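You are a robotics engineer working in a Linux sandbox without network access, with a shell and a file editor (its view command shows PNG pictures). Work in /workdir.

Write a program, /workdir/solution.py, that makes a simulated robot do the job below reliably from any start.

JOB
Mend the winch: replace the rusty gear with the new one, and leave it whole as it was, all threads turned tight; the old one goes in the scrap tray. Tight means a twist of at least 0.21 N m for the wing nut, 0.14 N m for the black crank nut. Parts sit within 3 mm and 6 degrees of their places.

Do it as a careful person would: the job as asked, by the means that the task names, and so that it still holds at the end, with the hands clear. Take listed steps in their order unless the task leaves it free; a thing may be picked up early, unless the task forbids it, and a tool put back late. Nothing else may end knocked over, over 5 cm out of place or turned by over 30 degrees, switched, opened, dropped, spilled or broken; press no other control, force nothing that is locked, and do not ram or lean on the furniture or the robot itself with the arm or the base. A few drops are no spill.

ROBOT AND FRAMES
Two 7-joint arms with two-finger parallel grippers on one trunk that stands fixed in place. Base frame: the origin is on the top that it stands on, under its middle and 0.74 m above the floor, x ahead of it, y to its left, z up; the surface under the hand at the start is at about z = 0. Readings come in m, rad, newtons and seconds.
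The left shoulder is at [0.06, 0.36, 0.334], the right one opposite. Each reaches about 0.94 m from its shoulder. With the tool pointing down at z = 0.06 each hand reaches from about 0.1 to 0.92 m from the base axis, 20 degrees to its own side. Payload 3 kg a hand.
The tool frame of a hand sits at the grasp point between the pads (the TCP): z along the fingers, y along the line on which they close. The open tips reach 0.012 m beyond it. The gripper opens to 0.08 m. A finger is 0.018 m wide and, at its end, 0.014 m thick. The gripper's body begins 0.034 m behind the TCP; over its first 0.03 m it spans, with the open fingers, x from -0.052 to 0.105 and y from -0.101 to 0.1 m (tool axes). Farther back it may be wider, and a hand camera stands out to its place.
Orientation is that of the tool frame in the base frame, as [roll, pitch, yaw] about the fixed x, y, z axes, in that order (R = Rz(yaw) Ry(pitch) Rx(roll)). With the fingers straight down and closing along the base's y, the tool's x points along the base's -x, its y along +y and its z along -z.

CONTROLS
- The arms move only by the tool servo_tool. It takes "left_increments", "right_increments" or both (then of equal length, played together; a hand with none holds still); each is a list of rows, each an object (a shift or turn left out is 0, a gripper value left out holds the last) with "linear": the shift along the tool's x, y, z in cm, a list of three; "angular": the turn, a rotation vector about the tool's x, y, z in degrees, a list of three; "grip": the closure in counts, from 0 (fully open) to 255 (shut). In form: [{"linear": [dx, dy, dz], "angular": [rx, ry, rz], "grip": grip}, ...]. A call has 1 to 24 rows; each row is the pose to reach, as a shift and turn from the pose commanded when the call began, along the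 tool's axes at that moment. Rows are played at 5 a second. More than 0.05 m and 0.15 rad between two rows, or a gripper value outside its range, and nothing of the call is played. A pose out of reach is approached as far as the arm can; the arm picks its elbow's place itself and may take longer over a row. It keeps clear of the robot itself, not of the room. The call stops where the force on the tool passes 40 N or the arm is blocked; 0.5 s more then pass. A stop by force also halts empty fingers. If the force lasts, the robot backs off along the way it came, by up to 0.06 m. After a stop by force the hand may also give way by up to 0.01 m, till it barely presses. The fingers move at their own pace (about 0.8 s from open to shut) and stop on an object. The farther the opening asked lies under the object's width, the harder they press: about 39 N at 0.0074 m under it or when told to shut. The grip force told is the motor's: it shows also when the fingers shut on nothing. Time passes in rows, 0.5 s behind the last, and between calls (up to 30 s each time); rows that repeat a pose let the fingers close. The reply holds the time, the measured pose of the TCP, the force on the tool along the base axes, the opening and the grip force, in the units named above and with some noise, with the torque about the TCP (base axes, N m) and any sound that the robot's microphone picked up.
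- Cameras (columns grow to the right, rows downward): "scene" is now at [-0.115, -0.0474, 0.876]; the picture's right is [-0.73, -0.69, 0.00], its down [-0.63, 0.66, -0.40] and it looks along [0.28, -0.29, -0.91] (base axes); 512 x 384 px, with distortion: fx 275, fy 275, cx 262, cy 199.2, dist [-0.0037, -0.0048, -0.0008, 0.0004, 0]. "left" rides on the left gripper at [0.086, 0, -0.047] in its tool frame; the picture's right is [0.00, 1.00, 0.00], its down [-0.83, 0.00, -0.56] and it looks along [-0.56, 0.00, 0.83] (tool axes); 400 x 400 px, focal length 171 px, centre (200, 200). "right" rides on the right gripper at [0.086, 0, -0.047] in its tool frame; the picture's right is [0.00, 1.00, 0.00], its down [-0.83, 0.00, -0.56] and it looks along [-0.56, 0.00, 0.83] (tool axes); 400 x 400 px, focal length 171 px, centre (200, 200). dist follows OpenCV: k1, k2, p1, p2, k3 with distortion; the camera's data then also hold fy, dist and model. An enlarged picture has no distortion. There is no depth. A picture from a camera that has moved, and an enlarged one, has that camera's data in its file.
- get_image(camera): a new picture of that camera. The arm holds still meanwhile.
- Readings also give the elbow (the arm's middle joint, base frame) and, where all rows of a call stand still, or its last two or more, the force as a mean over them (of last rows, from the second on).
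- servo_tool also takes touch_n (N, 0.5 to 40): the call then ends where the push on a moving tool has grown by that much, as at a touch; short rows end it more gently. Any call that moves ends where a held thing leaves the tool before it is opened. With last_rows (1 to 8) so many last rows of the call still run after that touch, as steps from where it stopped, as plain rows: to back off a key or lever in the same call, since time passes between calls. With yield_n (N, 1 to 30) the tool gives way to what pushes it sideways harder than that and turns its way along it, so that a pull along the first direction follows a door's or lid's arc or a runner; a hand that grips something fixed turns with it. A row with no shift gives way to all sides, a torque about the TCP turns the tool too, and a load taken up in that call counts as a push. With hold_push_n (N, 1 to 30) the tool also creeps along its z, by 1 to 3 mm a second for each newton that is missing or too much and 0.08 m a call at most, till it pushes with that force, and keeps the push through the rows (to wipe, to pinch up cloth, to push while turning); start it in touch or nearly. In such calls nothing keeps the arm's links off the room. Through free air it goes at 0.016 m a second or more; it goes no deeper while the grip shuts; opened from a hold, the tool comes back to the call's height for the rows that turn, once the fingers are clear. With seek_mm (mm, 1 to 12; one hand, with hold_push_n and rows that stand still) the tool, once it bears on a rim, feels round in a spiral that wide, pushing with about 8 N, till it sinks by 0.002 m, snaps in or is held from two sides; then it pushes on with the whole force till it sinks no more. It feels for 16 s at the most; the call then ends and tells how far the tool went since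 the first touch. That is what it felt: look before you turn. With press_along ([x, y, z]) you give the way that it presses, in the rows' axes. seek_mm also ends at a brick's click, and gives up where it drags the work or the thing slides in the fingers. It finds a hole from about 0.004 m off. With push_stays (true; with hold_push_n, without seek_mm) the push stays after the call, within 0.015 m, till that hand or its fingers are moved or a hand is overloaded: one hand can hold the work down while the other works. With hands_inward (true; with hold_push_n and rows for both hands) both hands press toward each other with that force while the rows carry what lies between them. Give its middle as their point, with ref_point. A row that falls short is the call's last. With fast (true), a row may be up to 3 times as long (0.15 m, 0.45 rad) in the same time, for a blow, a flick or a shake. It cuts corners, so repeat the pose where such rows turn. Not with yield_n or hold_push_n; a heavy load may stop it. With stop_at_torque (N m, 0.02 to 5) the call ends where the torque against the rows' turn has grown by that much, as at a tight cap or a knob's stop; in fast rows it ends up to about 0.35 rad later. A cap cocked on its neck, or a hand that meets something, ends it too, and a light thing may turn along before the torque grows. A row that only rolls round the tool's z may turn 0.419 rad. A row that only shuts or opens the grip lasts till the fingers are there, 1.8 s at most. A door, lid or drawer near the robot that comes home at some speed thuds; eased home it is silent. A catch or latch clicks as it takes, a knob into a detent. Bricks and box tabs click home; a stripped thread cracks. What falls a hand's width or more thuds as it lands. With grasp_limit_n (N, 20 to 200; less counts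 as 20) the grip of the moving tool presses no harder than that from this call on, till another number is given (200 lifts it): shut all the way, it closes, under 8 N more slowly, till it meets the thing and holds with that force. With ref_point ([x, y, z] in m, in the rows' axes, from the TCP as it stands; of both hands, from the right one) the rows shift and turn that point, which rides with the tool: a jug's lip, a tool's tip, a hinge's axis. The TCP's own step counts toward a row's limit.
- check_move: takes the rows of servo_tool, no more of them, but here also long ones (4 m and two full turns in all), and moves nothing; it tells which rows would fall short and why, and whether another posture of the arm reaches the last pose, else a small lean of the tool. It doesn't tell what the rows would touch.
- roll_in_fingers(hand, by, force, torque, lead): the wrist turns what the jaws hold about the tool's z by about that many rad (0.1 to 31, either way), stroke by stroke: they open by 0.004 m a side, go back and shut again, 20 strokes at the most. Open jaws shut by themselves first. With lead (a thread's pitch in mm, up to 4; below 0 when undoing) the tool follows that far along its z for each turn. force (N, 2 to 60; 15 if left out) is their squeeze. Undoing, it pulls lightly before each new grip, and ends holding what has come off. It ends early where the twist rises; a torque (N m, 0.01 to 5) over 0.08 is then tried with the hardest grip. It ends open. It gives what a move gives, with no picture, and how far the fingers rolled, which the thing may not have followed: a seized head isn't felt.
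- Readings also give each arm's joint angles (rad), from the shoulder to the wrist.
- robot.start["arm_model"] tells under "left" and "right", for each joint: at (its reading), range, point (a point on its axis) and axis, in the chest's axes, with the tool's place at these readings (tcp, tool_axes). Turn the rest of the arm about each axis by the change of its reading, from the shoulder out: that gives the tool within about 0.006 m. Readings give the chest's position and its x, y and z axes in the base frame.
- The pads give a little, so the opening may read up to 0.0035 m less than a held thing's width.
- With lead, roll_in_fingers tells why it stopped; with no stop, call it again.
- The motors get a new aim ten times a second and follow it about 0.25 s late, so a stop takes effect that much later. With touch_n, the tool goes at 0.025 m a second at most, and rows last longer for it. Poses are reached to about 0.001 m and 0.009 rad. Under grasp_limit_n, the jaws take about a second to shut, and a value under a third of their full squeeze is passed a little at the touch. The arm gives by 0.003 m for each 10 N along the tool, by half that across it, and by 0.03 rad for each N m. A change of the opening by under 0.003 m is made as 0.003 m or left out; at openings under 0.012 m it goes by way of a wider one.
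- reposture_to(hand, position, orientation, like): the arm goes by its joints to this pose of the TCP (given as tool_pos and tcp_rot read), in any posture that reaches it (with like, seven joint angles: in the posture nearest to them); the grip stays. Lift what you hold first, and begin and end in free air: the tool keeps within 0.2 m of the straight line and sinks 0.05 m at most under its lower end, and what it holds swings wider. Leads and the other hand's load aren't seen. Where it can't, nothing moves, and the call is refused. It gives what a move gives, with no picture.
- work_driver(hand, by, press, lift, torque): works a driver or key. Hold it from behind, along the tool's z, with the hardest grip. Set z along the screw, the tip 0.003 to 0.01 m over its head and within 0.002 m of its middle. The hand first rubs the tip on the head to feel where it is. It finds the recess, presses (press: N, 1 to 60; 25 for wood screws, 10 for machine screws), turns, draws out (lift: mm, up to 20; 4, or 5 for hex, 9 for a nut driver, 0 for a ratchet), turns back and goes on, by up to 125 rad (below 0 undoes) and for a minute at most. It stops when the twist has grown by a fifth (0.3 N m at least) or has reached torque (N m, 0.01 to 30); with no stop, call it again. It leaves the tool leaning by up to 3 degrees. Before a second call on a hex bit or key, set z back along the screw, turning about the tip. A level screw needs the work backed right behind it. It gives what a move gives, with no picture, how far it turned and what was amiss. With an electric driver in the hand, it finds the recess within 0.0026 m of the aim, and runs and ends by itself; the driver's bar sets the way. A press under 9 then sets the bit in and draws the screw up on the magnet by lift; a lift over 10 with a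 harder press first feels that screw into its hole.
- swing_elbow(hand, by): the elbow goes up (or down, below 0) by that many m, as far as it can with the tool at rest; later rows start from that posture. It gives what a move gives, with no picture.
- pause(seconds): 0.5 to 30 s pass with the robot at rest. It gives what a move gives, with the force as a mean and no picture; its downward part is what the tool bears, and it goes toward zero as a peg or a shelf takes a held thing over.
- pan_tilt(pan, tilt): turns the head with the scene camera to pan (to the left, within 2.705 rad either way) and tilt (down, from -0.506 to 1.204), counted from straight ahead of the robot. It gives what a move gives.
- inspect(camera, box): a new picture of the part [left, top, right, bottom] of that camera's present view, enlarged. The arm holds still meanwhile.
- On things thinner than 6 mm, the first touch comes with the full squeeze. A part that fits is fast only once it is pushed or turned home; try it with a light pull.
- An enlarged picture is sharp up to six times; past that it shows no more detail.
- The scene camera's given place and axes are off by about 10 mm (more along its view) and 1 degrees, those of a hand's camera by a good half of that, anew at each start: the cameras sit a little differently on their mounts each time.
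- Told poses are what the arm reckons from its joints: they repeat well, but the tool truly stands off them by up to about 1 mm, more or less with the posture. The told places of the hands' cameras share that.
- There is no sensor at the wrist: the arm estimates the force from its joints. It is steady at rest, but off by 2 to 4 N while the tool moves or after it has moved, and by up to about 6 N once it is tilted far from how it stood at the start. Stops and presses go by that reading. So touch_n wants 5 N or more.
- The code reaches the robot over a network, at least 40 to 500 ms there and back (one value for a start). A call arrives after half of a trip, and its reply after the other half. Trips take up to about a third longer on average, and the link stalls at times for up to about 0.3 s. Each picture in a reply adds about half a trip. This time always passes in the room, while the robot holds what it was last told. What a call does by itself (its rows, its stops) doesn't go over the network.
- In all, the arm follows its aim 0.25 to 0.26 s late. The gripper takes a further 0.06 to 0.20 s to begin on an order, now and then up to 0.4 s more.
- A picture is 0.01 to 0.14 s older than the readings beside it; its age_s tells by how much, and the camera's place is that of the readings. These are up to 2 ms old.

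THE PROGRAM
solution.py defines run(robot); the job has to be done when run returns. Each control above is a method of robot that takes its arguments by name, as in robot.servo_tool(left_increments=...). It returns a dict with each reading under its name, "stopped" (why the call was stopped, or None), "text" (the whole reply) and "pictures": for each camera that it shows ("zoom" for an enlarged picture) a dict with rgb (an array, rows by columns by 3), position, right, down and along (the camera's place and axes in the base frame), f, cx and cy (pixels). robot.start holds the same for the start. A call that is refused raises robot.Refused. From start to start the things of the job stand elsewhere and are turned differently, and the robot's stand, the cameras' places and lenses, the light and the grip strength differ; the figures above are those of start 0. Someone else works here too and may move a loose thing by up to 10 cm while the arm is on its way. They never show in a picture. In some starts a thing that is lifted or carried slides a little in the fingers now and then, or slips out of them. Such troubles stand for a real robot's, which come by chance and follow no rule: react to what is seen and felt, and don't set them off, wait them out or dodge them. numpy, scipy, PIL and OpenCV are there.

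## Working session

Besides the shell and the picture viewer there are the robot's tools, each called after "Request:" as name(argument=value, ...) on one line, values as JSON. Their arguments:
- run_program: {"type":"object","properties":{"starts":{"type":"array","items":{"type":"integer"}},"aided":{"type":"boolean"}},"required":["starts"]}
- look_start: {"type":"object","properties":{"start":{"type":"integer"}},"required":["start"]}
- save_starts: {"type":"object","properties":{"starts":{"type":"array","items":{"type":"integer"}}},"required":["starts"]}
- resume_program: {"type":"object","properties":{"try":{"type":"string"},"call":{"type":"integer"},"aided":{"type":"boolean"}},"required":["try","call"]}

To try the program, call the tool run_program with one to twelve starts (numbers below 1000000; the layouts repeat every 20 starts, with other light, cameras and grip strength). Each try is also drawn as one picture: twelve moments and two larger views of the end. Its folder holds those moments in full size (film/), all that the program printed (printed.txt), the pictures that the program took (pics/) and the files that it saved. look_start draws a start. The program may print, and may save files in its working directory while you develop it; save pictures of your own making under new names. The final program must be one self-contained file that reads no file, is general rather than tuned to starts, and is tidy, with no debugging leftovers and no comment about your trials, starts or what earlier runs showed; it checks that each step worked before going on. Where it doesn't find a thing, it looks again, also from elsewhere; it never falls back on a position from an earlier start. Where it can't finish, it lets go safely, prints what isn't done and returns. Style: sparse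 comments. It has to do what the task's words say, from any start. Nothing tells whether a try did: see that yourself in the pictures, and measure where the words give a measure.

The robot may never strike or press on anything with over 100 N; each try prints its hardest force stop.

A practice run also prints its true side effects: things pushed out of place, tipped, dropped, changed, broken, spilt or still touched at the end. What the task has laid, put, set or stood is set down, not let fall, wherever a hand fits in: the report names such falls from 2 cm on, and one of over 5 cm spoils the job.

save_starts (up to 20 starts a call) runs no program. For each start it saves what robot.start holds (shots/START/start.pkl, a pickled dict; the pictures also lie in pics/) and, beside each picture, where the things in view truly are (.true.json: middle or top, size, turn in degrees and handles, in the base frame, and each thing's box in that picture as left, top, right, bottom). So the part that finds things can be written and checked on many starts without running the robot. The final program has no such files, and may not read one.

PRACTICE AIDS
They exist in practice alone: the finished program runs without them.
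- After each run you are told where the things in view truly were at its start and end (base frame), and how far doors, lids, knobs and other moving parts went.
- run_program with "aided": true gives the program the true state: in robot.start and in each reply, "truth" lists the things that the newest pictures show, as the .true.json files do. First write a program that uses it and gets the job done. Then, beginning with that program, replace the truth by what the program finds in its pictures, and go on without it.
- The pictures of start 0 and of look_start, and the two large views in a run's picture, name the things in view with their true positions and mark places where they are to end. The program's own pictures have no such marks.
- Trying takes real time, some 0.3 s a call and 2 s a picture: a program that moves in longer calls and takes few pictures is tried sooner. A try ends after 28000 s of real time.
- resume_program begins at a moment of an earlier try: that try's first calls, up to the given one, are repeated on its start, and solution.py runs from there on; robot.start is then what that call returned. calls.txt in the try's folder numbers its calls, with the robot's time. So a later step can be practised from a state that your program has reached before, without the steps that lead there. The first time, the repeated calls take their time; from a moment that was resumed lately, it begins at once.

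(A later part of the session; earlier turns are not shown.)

View /tmp/m.png

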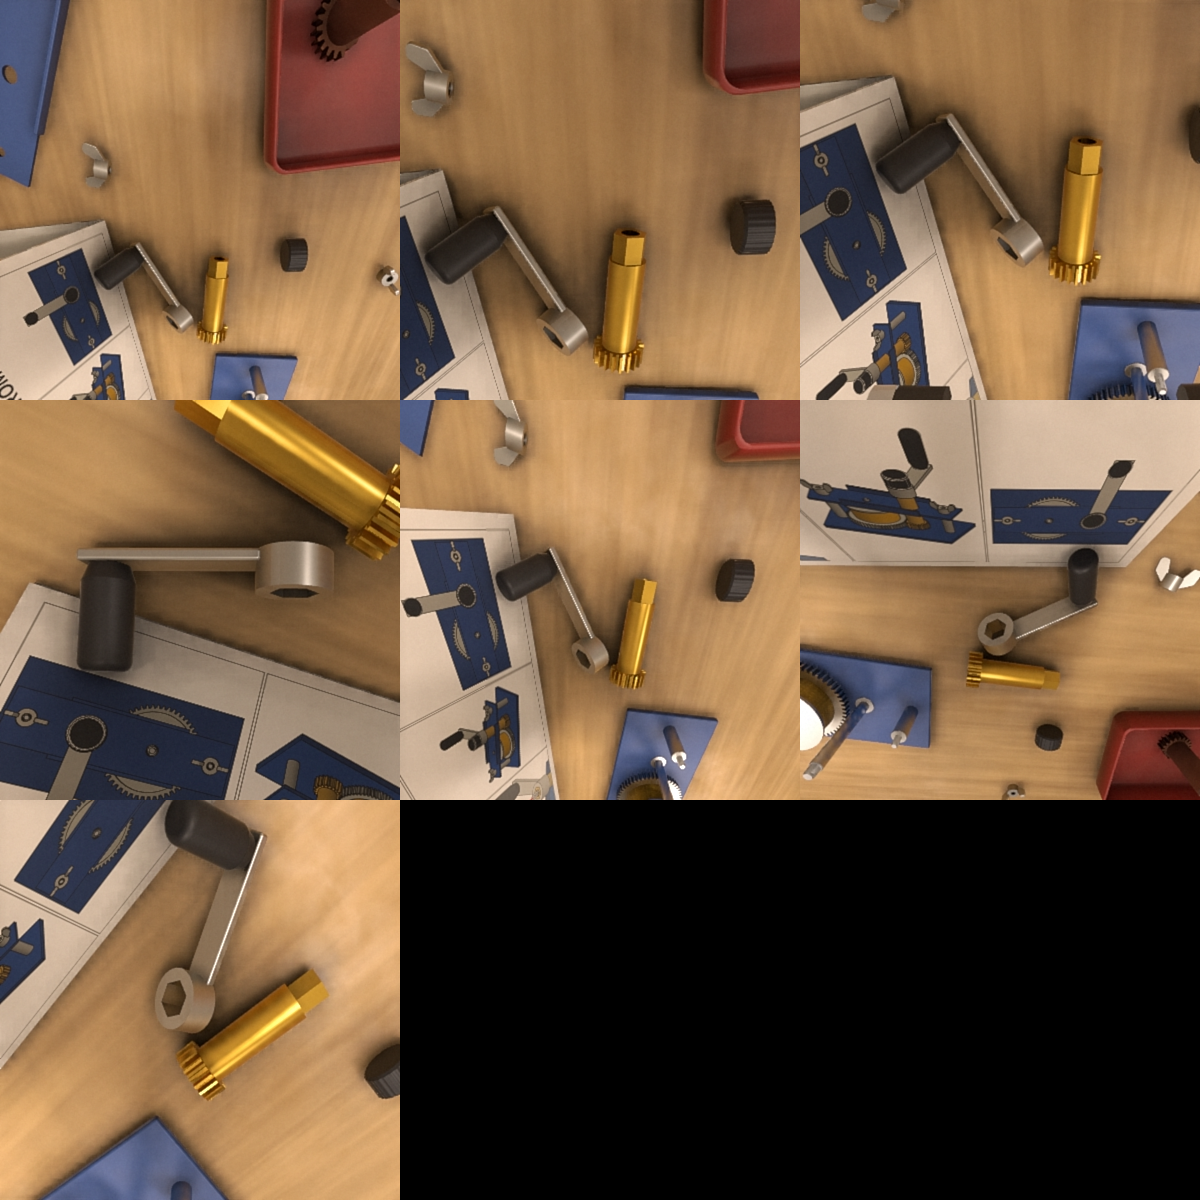

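```bash
cd /workdir; wc -l src/*.py dev/*; cat src/10_geometry.py src/20_shapes.py
```

```text
   170 src/10_geometry.py
    79 src/20_shapes.py
   231 src/30_vision.py
    85 src/35_colour.py
   219 src/40_arm.py
   156 src/50_things.py
   189 src/60_eyes.py
   185 src/70_hands.py
   359 src/80_job.py
   162 dev/base.py
     3 dev/build.sh
    76 dev/geo.py
    17 dev/lay.py
    15 dev/lib.py
   205 dev/log.py
    13 dev/mont.py
     7 dev/resume.py
    83 dev/shapes_param.py
     3 dev/show.sh
    69 dev/st.py
    17 dev/surv.py
    20 dev/x_cal.py
    57 dev/x_drop.py
    23 dev/x_hull.py
    34 dev/x_reach.py
    25 dev/x_read.py
    36 dev/x_survey.py
  2538 total
import contextlib
import itertools
import math

import cv2
import numpy as np
from scipy.optimize import least_squares
from scipy.spatial.transform import Rotation

PI = math.pi
X, Y, Z = np.eye(3)


def wrap(a, period=2 * PI):
    return (a + period / 2) % period - period / 2


def norm(v):
    return float(np.linalg.norm(v))


def unit(v):
    return v / (np.linalg.norm(v, axis=-1, keepdims=True) + 1e-12)


def turn(vector):
    return Rotation.from_rotvec(vector).as_matrix()


def turn_vector(R):
    return Rotation.from_matrix(R).as_rotvec()


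def pose(p=(0, 0, 0), R=None):
    T = np.eye(4)
    T[:3, 3] = p
    if R is not None:
        T[:3, :3] = R
    return T


def level(p, yaw=0.0):
    return pose(p, turn(yaw * Z))


def inverse(T):
    return pose(-T[:3, :3].T @ T[:3, 3], T[:3, :3].T)


def apply(T, points):
    return np.asarray(points, float) @ T[:3, :3].T + T[:3, 3]


def moved(T, shift):
    return pose(T[:3, 3] + shift, T[:3, :3])


def heading(T):
    return math.atan2(T[1, 0] - T[0, 1], T[0, 0] + T[1, 1])


def lean(T):
    return math.acos(np.clip(T[2, 2], -1, 1))


def circle(count):
    a = (np.arange(count) + 0.5) * 2 * PI / count
    return np.c_[np.cos(a), np.sin(a), np.zeros(count)]


class Shape:
    """Edge samples, round walls and convex solids of a rigid thing, in metres."""

    def __init__(self, spacing=0.002, roughness=0.00025):
        self.spacing, self.roughness = spacing, roughness
        self.edges = np.zeros((0, 4, 3))  # point, tangent, normals of the two faces
        self.blunt = np.zeros(0, bool)  # such edges show only in the outline
        self.walls, self.solids = [], []

    def edge(self, points, tangent, first, second):
        block = np.stack(np.broadcast_arrays(points, tangent, first, second), 1)
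        self.edges = np.concatenate([self.edges, block])
        self.blunt = np.r_[self.blunt, np.zeros(len(block), bool)]
        return self

    def rounded(self):
        self.blunt[:] = True
        return self

    def line(self, a, b, first, second):
        count = max(1, int(norm(b - a) / self.spacing + 0.3))
        steps = (np.arange(count)[:, None] + 0.5) / count
        return self.edge(a + steps * (b - a), unit(b - a), first, second)

    def ring(self, x, y, radius, z, face=Z, outer=False):
        out = circle(max(12, int(2 * PI * radius / self.spacing)))
        return self.edge([x, y, z] + radius * out, np.cross(Z, out), face, out if outer else face)

    def outline(self, corners, z, face=Z):
        corners = np.c_[corners, np.full(len(corners), z)]
        for a, b in zip(corners, np.roll(corners, -1, 0)):
            self.line(a, b, face, face)
        return self

    def prism(self, corners, low, high, edges='top foot sides'):
        corners = np.c_[corners, np.zeros(len(corners))]
        nexts = np.roll(corners, -1, 0)
        outs = unit(np.cross(nexts - corners, Z))
        for a, b, out, before in zip(corners, nexts, outs, np.roll(outs, 1, 0)):
            if 'top' in edges:
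                self.line(a + high * Z, b + high * Z, Z, out)
            if 'foot' in edges:
                self.line(a + low * Z, b + low * Z, -Z, out)
            if 'sides' in edges:
                self.line(a + low * Z, a + high * Z, before, out)
        planes = np.r_[np.c_[outs, -(outs * corners).sum(1)], [[0, 0, 1, -high], [0, 0, -1, low]]]
        self.solids.append((planes, np.r_[corners + low * Z, corners + high * Z]))
        return self

    def box(self, x0, x1, y0, y1, low, high, edges='top foot sides'):
        return self.prism(np.array([[x0, y0], [x1, y0], [x1, y1], [x0, y1]]), low, high, edges)

    def cylinder(self, x, y, radius, low, high, edges='top foot sides'):
        if 'top' in edges:
            self.ring(x, y, radius, high, Z, True)
        if 'foot' in edges:
            self.ring(x, y, radius, low, -Z, True)
        if 'sides' in edges:
            self.walls.append((np.array([x, y, low]), np.array([x, y, high]), radius))
        return self.prism([x, y] + radius * circle(16)[:, :2], low, high, '')

    def add(self, other, T=np.eye(4)):
        edges = other.edges @ T[:3, :3].T
        edges[:, 0] += T[:3, 3]
        self.edges, self.blunt = np.concatenate([self.edges, edges]), np.r_[self.blunt, other.blunt]
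        self.walls += [(apply(T, a), apply(T, b), radius) for a, b, radius in other.walls]
        self.solids += [(planes @ inverse(T), apply(T, hull)) for planes, hull in other.solids]
        return self

    def corners(self):
        return np.concatenate([hull for _, hull in self.solids])

    def hides(self, points, eye):
        hidden = np.zeros(len(points), bool)
        for planes, _ in self.solids:
            start = points @ planes[:, :3].T + planes[:, 3] + 0.0003
            slope = planes[:, :3] @ eye + planes[:, 3] + 0.0003 - start
            cross = -start / np.where(abs(slope) < 1e-12, 1e-12, slope)
            enter = np.where(slope < 0, cross, 0).max(1).clip(0)
            leave = np.where(slope >= 0, cross, 1).min(1).clip(None, 1)
            hidden |= enter < leave
        return hidden

    def seen_from(self, eye):
        """Points and tangents of the edges and outlines that are visible from eye."""
        sight = unit(eye - self.edges[:, 0])
        facing = np.einsum('ni,nki->nk', sight, self.edges[:, 2:]) > 0.03
        found = [self.edges[facing.any(1) & ~(self.blunt & facing.all(1)), :2]]
        for a, b, radius in self.walls:
            axis = unit(b - a)
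            across = eye - a - axis * (axis @ (eye - a))
            if norm(across) > 2 * radius:
                c = radius / norm(across)
                count = max(1, int(norm(b - a) / self.spacing + 0.3))
                middle = a + (np.arange(count)[:, None] + 0.5) / count * (b - a) + radius * c * unit(across)
                side = radius * math.sqrt(1 - c * c) * np.cross(axis, unit(across))
                found += [np.stack(np.broadcast_arrays(middle + s * side, axis), 1) for s in (-1, 1)]
        found = np.concatenate(found)
        found = found[~self.hides(found[:, 0], eye)]
        return found[:, 0], found[:, 1]


# The winch's axes: x from the drum to the spindle, y toward the crank's handle, z up.
STUD, SPINDLE, DRUM, PIN_TOP = 0.076, 0.029, -0.025, 0.109
UPRIGHT = pose(R=np.array([X, Z, -Y]).T)
SIDEWAYS = pose(R=np.array([Y, Z, X]).T)


def hexagon(flat):
    return circle(6)[:, :2] * flat / math.cos(PI / 6)


def frame_shape():
    s = Shape(0.003).box(-0.0952, 0.0952, -0.0501, 0.0501, 0.0068, 0.0092).rounded().box(-0.094, 0.094, -0.049, 0.049, 0, 0.007, '')
    s.spacing = 0.002
    for x in (-STUD, STUD):
        s.cylinder(x, 0, 0.007, 0.009, 0.054, 'top sides').cylinder(x, 0, 0.0029, 0.054, 0.066, 'sides')
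    s.cylinder(DRUM, 0, 0.041, 0.012, 0.024, '').cylinder(DRUM, 0, 0.034, 0.024, 0.0521, 'top')
    s.cylinder(SPINDLE, 0, 0.009, 0.009, 0.012, 'top').cylinder(SPINDLE, 0, 0.0044, 0.012, 0.1, 'sides')
    return s.cylinder(SPINDLE, 0, 0.004, 0.1, 0.109, 'sides')


def plate_shape():
    s = Shape().box(-0.092, 0.092, -0.023, 0.023, 0, 0.004)
    s.box(-0.0498, 0.0498, 0.0234, 0.0258, 0, 0.0116).box(-0.0498, 0.0498, -0.0258, -0.0234, 0, 0.0116)
    for x, radius in ((-STUD, 0.0033), (STUD, 0.0033), (DRUM, 0.0049), (SPINDLE, 0.0117)):
        s.ring(x, 0, radius, 0.004).ring(x, 0, radius, 0, -Z)
    return s


def gear_shape():
    s = Shape(0.0015).cylinder(0, 0, 0.0135, 0, 0.012, '').cylinder(0, 0, 0.011, 0.012, 0.0715)
    s.prism(hexagon(0.0085), 0.0715, 0.087, 'top sides')
    return s.ring(0, 0, 0.005, 0.087).ring(0, 0, 0.005, 0, -Z)


def knob_shape():
    s = Shape(0.0015, 0.0005).cylinder(0, 0, 0.0148, 0, 0.0148, 'foot sides')
    return s.ring(0, 0, 0.0133, 0.016).ring(0, 0, 0.004, 0, -Z)


def crank_shape():
    s = Shape(0.0015).box(-0.0089, 0.0089, 0.012, 0.085, 0.003, 0.004, 'top foot').rounded()
    s.cylinder(0, 0, 0.0155, 0, 0.016).outline(hexagon(0.0087), 0.016).outline(hexagon(0.0087), 0, -Z)
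    return s.cylinder(0, 0.075, 0.0102, 0.01, 0.046, 'sides')


def wing_shape():
    s = Shape(0.001).cylinder(0, 0, 0.0075, 0, 0.01).ring(0, 0, 0.0033, 0.01).ring(0, 0, 0.0033, 0, -Z)
    profile = np.array([[7.5, 3.3], [16, 9.3], [16.5, 17], [14.8, 18.7], [10.3, 18.8], [6.2, 10]]) / 1000
    blade = Shape(0.001).prism(profile, -0.0016, 0.0016, 'top foot')
    return s.add(blade, UPRIGHT).add(blade, level(0 * Z, PI) @ UPRIGHT)


def tray_shape():
    arcs = circle(12)[:, :2]
    outer, inner = (np.sign(arcs) * [0.0635, 0.0482] + radius * arcs for radius in (0.0119, 0.0099))
    s = Shape(0.004, 0.001).prism(outer, 0.003, 0.0345, 'top foot').rounded().outline(inner, 0.0345)
    s.solids.clear()
    for x, y in ((-0.075, -0.06), (0.073, 0.058)):
        s.box(x, x + 0.002, -0.054, 0.054, 0, 0.0345, '').box(-0.069, 0.069, y, y + 0.002, 0, 0.0345, '')
    return s.prism(outer, 0, 0.004, '')


def finger_shape(width):
    """The clear edges of both fingers in the tool's axes; lengths in mm from the pad's face."""
    lines = (((9, 1, 10.1), (9, 13, 10.1)), ((9, 9.5, -4), (9, 9.5, 9)), ((9, 14.35, -4), (9, 14.35, 9)),
             ((-9, 1, -4.75), (-9, 7, -4.75)), ((-9, 0.25, -4.5), (-9, 0.25, 1)), ((-8, 8, -5.5), (8, 8, -5.5)),
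             ((9, 15.9, -5.5), (9, 23.6, -17.5)), ((-9, 8, -5.5), (-9, 15.7, -17.5)))
    blocks = (((0.3, -4.7), (14.3, -4.7), (14.3, 10), (0.3, 10)), ((20, -34), (26.5, -34), (26.5, -22), (15.8, -5.5), (8.1, -5.5)))
    s = Shape(0.001)
    for side in (-1, 1):
        for ends in lines:
            a, b = (np.array(ends) / 1000 + width / 2 * Y - 0.0008 * Z) * [1, side, 1]
            s.line(a, b, X, X)
        for corners in blocks:
            corners = (np.array(corners) / 1000 + [width / 2, -0.0005]) * [side, 1]
            s.add(Shape().prism(corners[::side], -0.009, 0.009, ''), SIDEWAYS)
    return s.box(-0.052, 0.052, -0.1, 0.1, -0.036, -0.034, '')
```

```bash
cd /workdir; cat src/30_vision.py src/35_colour.py
```

```text
def sample(image, uv):
    """Bilinear values of image at an (n, k, 2) array of pixel places."""
    uv = (uv - 0.5).astype(np.float32)
    return cv2.remap(image, uv[..., 0], uv[..., 1], cv2.INTER_LINEAR, borderMode=cv2.BORDER_REPLICATE)


class Mount:
    """Where a hand's camera sits on its tool: as told, and the measured correction."""

    def __init__(self, told):
        self.told, self.error = told, np.zeros(6)

    def true(self):
        return self.told @ pose(self.error[:3], turn(self.error[3:]))


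def camera_pose(picture):
    axes = np.c_[picture['right'], picture['down'], picture['along']]
    return pose(picture['position'], Rotation.from_matrix(axes).as_matrix())


class View:
    """A picture with its camera; for a hand's camera also the tool's pose and its fingers."""

    def __init__(self, picture, mount=None, width=None, place=None):
        self.rgb = np.ascontiguousarray(picture['rgb'][:, :, :3])
        self.image = cv2.GaussianBlur(self.rgb.astype(np.float32), (0, 0), 0.8)
        self.size = np.array(self.rgb.shape[1::-1])
        self.f, self.centre = picture['f'], np.array([picture['cx'], picture['cy']])
        self.mount, self.told, self.fingers, self.maps = mount, camera_pose(picture), None, {}
        if mount:
            self.tool = self.told @ inverse(mount.told)
            if place is not None:
                self.tool[:3, 3] = place
            if width is not None:
                self.fingers = finger_shape(width)

    def camera(self):
        return self.tool @ self.mount.true() if self.mount else self.told

    def project(self, points):
        c = apply(inverse(self.camera()), points)
        return self.f * c[..., :2] / np.maximum(c[..., 2:], 1e-3) + self.centre

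    def on_level(self, uv, z):
        T = self.camera()
        rays = np.concatenate([(uv - self.centre) / self.f, np.ones(uv.shape[:-1] + (1,))], -1) @ T[:3, :3].T
        return T[:3, 3] + rays * ((z - T[2, 3]) / np.minimum(rays[..., 2:], -1e-3))

    def inside(self, uv, margin=3):
        return ((uv > margin) & (uv < self.size - margin)).all(-1)

    def visible(self, shape, T, others=()):
        """Visible edge points of a shape (its own axes), with their pixels and normals."""
        eye = self.camera()[:3, 3]
        points, tangents = shape.seen_from(apply(inverse(T), eye))
        world = apply(T, points)
        uv = self.project(world)
        along = self.project(apply(T, points + 1e-4 * tangents)) - uv
        keep = self.inside(uv)
        if self.fingers and shape is not self.fingers:
            others = list(others) + [(self.fingers, self.tool)]
        for other, at in others:
            keep &= ~other.hides(apply(inverse(at), world), apply(inverse(at), eye))
        return points[keep], uv[keep], unit(along[keep])[:, ::-1] * [1, -1]

    def edges(self, uv, normals, reach):
        """The clearest edge near each pixel along its normal: offset and contrast."""
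        steps = np.arange(-math.ceil(reach) - 1.5, math.ceil(reach) + 1.6, 0.5)
        line = uv[:, None] + steps[:, None] * normals[:, None]
        along = (normals[:, ::-1] * [1, -1])[:, None]
        values = sum(sample(self.image, line + k * along) for k in (-1.5, 0, 1.5)) / 3
        slope = np.linalg.norm(values[:, 4:] - values[:, :-4], axis=2)
        steps, rows = steps[2:-2], np.arange(len(uv))
        contrast = slope / (values[:, 2:-2].mean(2) + 30)
        peak = (slope[:, 1:-1] >= slope[:, :-2]) & (slope[:, 1:-1] > slope[:, 2:])
        merit = peak * np.sqrt(contrast[:, 1:-1].clip(0, 0.5)) * np.exp(-0.7 * (steps[1:-1] / reach) ** 2)
        best = merit.argmax(1) + 1
        a, b, c = (slope[rows, best + k] for k in (-1, 0, 1))
        offset = steps[best] + (0.25 * (a - c) / np.minimum(a - 2 * b + c, -1e-6)).clip(-0.5, 0.5)
        return offset, contrast[rows, best] * peak[rows, best - 1]

    def ridges(self, radius):
        """Edge strength for eight directions of the normal, spread by radius pixels."""
        radius = max(1, round(radius))
        if radius not in self.maps:
            gx, gy = (cv2.Sobel(self.image, cv2.CV_32F, k, 1 - k) / 4 for k in (1, 0))
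            light = self.image.mean(2) + 30
            slopes = [np.linalg.norm(math.cos(k * PI / 8) * gx + math.sin(k * PI / 8) * gy, axis=2) / light for k in range(8)]
            disc = cv2.getStructuringElement(cv2.MORPH_ELLIPSE, (2 * radius - 1,) * 2)
            strengths = [np.sqrt(((slopes[k] - 1.5 * slopes[k - 4] - 0.03) / 0.2).clip(0, 1)) for k in range(8)]
            maps = np.stack([cv2.GaussianBlur(cv2.dilate(s, disc), (0, 0), 0.3 + radius / 2) for s in strengths])
            maps[:, [0, -1]] = maps[:, :, [0, -1]] = 0
            self.maps[radius] = maps
        return self.maps[radius]

    def scale(self, point):
        """Pixels a metre at that point."""
        return self.f / max(0.03, apply(inverse(self.camera()), point)[2])

    def cover(self, shape, T):
        """Mask of the pixels that the shape fills."""
        mask = np.zeros(self.rgb.shape[:2], np.uint8)
        for _, hull in shape.solids:
            corners = self.project(apply(T, hull)).clip(-5000, 5000)
            cv2.fillConvexPoly(mask, cv2.convexHull(corners.astype(np.int32)), 1)
        return mask > 0


def grid(span, step, axes=(X, Y)):
    ticks = np.arange(-round(span / step), round(span / step) + 1) * step
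    return np.stack(np.meshgrid(*[ticks] * len(axes)), -1).reshape(-1, len(axes)) @ np.array(axes)


def search(views, shape, poses, shifts, step, others=()):
    """Each pose at its best shift, as (score, pose), the best first."""
    ranked = []
    for T in poses:
        total, count = np.zeros(len(shifts)), 1e-9
        for view in views:
            points, _, normals = view.visible(shape, T, others)
            if len(points) < 10:
                continue
            few = np.linspace(0, len(points) - 1, min(len(points), 200)).astype(int)
            bins = np.round(np.arctan2(normals[few, 1], normals[few, 0]) * 8 / PI).astype(int) % 8
            back = inverse(view.camera())
            c = (apply(back @ T, points[few]) + (shifts @ back[:3, :3].T)[:, None]).astype(np.float32)
            u, v = ((view.f * c[..., k] / c[..., 2] + view.centre[k]).clip(0, view.size[k] - 1).astype(int) for k in (0, 1))
            total += view.ridges(0.7 * step * view.scale(T[:3, 3]))[bins, v, u].sum(1)
            count += len(few)
        best = total.argmax()
        ranked.append((total[best] / count, moved(T, shifts[best])))
    return sorted(ranked, key=lambda entry: -entry[0])


def edge_rows(view, shape, T, reach, others):
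    """Pixel misfits of the edges, their weights, and their slopes by the pose and by the mount."""
    points, uv, normals = view.visible(shape, T, others)
    if not len(points):
        return np.zeros(0), np.zeros(0), np.zeros((0, 6)), np.zeros((0, 6))
    slack = max(1.0, view.scale(T[:3, 3]) * shape.roughness)
    offset, contrast = view.edges(uv, normals, reach * slack)
    camera, arms = view.camera(), points @ T[:3, :3].T
    c = apply(inverse(camera), arms + T[:3, 3])
    pull = view.f / c[:, 2:] * np.c_[normals, -(normals * c[:, :2]).sum(1) / c[:, 2]] / slack
    outer = pull @ camera[:3, :3].T
    trust = ((contrast - 0.03) / 0.1).clip(0, 1)
    return offset / slack, trust, np.c_[outer, np.cross(arms, outer)], -np.c_[pull, np.cross(c, pull)]


def support(views, shape, T, others=()):
    """The share of the shape's edges that the pictures show in place, each direction counting alike."""
    rows = [edge_rows(view, shape, T, 1.5, others) for view in views]
    miss, trust, slopes, _ = (np.concatenate(column) for column in zip(*rows))
    ways = unit(slopes[:, :2])
    weights = 1 / (((ways @ ways.T) ** 8).sum(1) + 10)
    return weights @ (trust * np.exp(-(miss / 1.2) ** 2)) / max(weights.sum(), 1.5)


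def fit(views, shape, T, spread, others=(), prior=None, axes=np.eye(3), mount=None, reaches=(5, 3, 2, 1.5, 1.5)):
    """Refines a pose on the edges; spread is its play about prior (shifts and turns along axes).
    With mount, that is corrected too, with the fingers as a second witness."""
    prior = T if prior is None else prior
    frame = np.kron(np.eye(2), axes)
    stiffness = np.zeros((12, 12))
    stiffness[:6, :6] = frame @ np.diag(np.array(spread, float) ** -2) @ frame.T
    stiffness[6:, 6:] = np.diag(np.repeat([0.01, 0.015], 3) ** -2 if mount else np.full(6, 1e18))
    for reach in reaches:
        rows = [edge_rows(view, shape, T, reach, others) for view in views] if shape else []
        for view in views if mount else ():
            miss, trust, by_pose, by_mount = edge_rows(view, view.fingers, view.tool, reach, ())
            rows.append((miss, trust, 0 * by_pose, by_mount))
        miss, trust, by_pose, by_mount = (np.concatenate(column) for column in zip(*rows))
        slopes = np.c_[by_pose, by_mount]
        if not mount:
            trust = trust / math.sqrt(1 + trust.sum() / 4)  # neighbouring edges err alike
        off = np.r_[T[:3, 3] - prior[:3, 3], turn_vector(T[:3, :3] @ prior[:3, :3].T), mount.error if mount else np.zeros(6)]
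        step = np.zeros(12)
        for _ in range(6):
            weighted = slopes.T * (trust / (1 + ((miss - slopes @ step) / (0.35 * reach)) ** 2) ** 2 / 2)
            step = np.linalg.solve(weighted @ slopes + stiffness, weighted @ miss - stiffness @ off)
        T = pose(T[:3, 3] + step[:3], turn(step[3:6]) @ T[:3, :3])
        if mount:
            mount.error = mount.error + step[6:]
    return T


def turned(T, angles, axis=Z):
    return [pose(T[:3, 3], turn(a * axis) @ T[:3, :3]) for a in angles]


def match(views, shape, poses, shifts, step, spread, others=(), axes=np.eye(3), tries=3):
    """The best supported pose near any of the poses, and its support."""
    fits = [fit(views, shape, T, spread, others, axes=axes) for _, T in search(views, shape, poses, shifts, step, others)[:tries]]
    return max(((T, support(views, shape, T, others)) for T in fits), key=lambda entry: entry[1])


def sight_fingers(views):
    """Corrects a mount by the fingers alone, starting from the picture that shows them best."""
    mount, found = views[0].mount, []
    for view in views:
        mount.error = np.zeros(6)
        axes = view.camera()[:3, :3]
        for span, step in ((0.009, 0.0015), (0.002, 0.0005)):
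            shifts = grid(span, step, axes.T * [[1.5], [1.5], [3]])
            T = search([view], view.fingers, [view.tool], shifts, 1.5 * step)[0][1]
            mount.error[:3] -= axes.T @ (T[:3, 3] - view.tool[:3, 3])
        fit([view], None, np.eye(4), np.ones(6), mount=mount)
        found.append((sum(support([each], each.fingers, each.tool) for each in views), mount.error))
    mount.error = max(found, key=lambda entry: entry[0])[1]
    fit(views, None, np.eye(4), np.ones(6), mount=mount, reaches=(2, 1.5))


def reconcile(views, shape, poses):
    """Corrects a mount until its pictures agree on one pose, given the pose that each shows."""
    mount, corners, T = views[0].mount, shape.corners()[::12], poses[0]
    tips = [apply(view.tool, fingertips(0.04)) for view in views]

    def pixels(poses):
        return np.concatenate([np.r_[view.project(apply(T, corners)), view.project(p) / 2] for view, T, p in zip(views, poses, tips)])

    def misfit(x):
        mount.error = x[:6]
        return (pixels([T @ pose(x[6:9], turn(x[9:]))] * len(views)) - seen).ravel()

    seen = pixels(poses)
    x = least_squares(misfit, np.r_[mount.error, np.zeros(6)], x_scale=1e-3).x
    mount.error = x[:6]
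    return fit(views, shape, T @ pose(x[6:9], turn(x[9:])), np.full(6, 0.01), mount=mount, reaches=(3, 2, 1.5, 1.5))


def colours(view):
    """Masks of the colours that matter, judged against the bench's wood."""
    logs = np.log(view.image + 8)
    red, blue, light = logs[..., 0] - logs[..., 1], logs[..., 2] - logs[..., 1], logs.mean(2)
    woody = (abs(red - 0.2) < 0.12) & (abs(blue + 0.37) < 0.16)
    usual = [np.median(c[woody]) for c in (red, blue, light)] if woody.mean() > 0.03 else (0.2, -0.37, 4.6)
    red, blue, light = red - usual[0], blue - usual[1], light - usual[2]
    pale = (abs(red + 0.17) < 0.12) & (blue > 0.17) & (blue < 0.56)
    return {'wood': (abs(red) < 0.08) & (abs(blue - 0.01) < 0.15),
            'blue': (red < -0.26) & (blue > 0.56),
            'gold': blue < -0.33,
            'red': (red > 0.38) & (blue > -0.15),
            'rust': (red > 0.12) & (blue > -0.05) & (light < -0.2),
            'black': (red < 0.05) & (blue > 0.1) & (blue < 0.6) & (light < -0.45),
            'steel': pale & (light > -0.45)}


def blobs(view, colour, z, least, most):
    """The pixels in the middle of the patches of a colour, largest first, whose area (m2) at height z is in that range."""
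    mask = cv2.morphologyEx(colours(view)[colour].astype(np.uint8), cv2.MORPH_CLOSE, np.ones((5, 5), np.uint8))
    _, _, stats, middles = cv2.connectedComponentsWithStats(mask)
    found = []
    for pixels, uv in sorted(zip(stats[1:, cv2.CC_STAT_AREA], middles[1:] + 0.5), key=lambda patch: -patch[0]):
        point = view.on_level(uv, z)
        if pixels > 5 and least < pixels / view.scale(point) ** 2 < most and -0.05 < point[0] < 0.7 and abs(point[1]) < 0.8:
            found.append(uv)
    return found


def colour_share(view, colour, shape, T):
    mask = view.cover(shape, T)
    return colours(view)[colour][mask].sum() / max(mask.sum(), 1)


class Bench:
    """A map of the bench from above. What isn't seen as bare wood is taken to rise steeply."""
    CELL, ORIGIN = 0.005, np.array([-0.15, -1.0])

    def __init__(self):
        x, y = np.meshgrid(np.arange(-0.15, 0.8, self.CELL), np.arange(-1.0, 1.0, self.CELL), indexing='ij')
        self.cells = np.stack([x, y, 0 * x], -1)
        self.bare = np.zeros(x.shape, bool)

    def learn(self, *views):
        for view in views:
            uv = view.project(self.cells)
            wood = sample(colours(view)['wood'].astype(np.float32), uv.clip(-10, 2000)) > 0.5
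            near = self.distance(view.camera()[:3, 3]) < 0.55
            self.bare |= cv2.morphologyEx((wood & near & view.inside(uv)).astype(np.uint8), cv2.MORPH_OPEN, np.ones((3, 3), np.uint8)) > 0

    def is_bare(self, point):
        return self.bare[self.distance(point) < 0.05].mean() > 0.8

    def distance(self, point):
        return np.linalg.norm(self.cells[..., :2] - point[:2], axis=2)

    def index(self, points):
        cells = np.round((points[..., :2] - self.ORIGIN) / self.CELL).astype(np.int32)
        return cells.clip(0, np.array(self.bare.shape, np.int32) - 1)

    def footprint(self, points, margin=0.0):
        mask = cv2.fillConvexPoly(np.zeros(self.bare.shape, np.uint8), cv2.convexHull(self.index(points)[:, ::-1].copy()), 1)
        return self.widened(mask, margin) > 0

    def widened(self, field, margin):
        return cv2.dilate(field, cv2.getStructuringElement(cv2.MORPH_ELLIPSE, (2 * round(margin / self.CELL) + 1,) * 2))

    def heights(self, things, margin):
        strange = cv2.morphologyEx((~self.bare).astype(np.uint8), cv2.MORPH_OPEN, np.ones((4, 4), np.uint8))
        depth = cv2.distanceTransform(strange, cv2.DIST_L2, 5) * self.CELL
        depth = cv2.dilate(depth, np.ones((1, 25), np.uint8))
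        field = np.where(strange, np.minimum(2 * depth, 0.27), -0.0005).astype(np.float32)
        for shape, T in things:
            for _, hull in shape.solids:
                points = apply(T, hull)
                field[self.footprint(points) & (field < points[:, 2].max())] = points[:, 2].max()
        return self.widened(field, margin)

    def overlap(self, field, poses, points):
        """How deep the points reach into the field at each of the poses."""
        world = points @ poses[:, :3, :3].transpose(0, 2, 1) + poses[:, None, :3, 3]
        cells = self.index(world)
        return (field[cells[..., 0], cells[..., 1]] - world[..., 2]).max(1)
```

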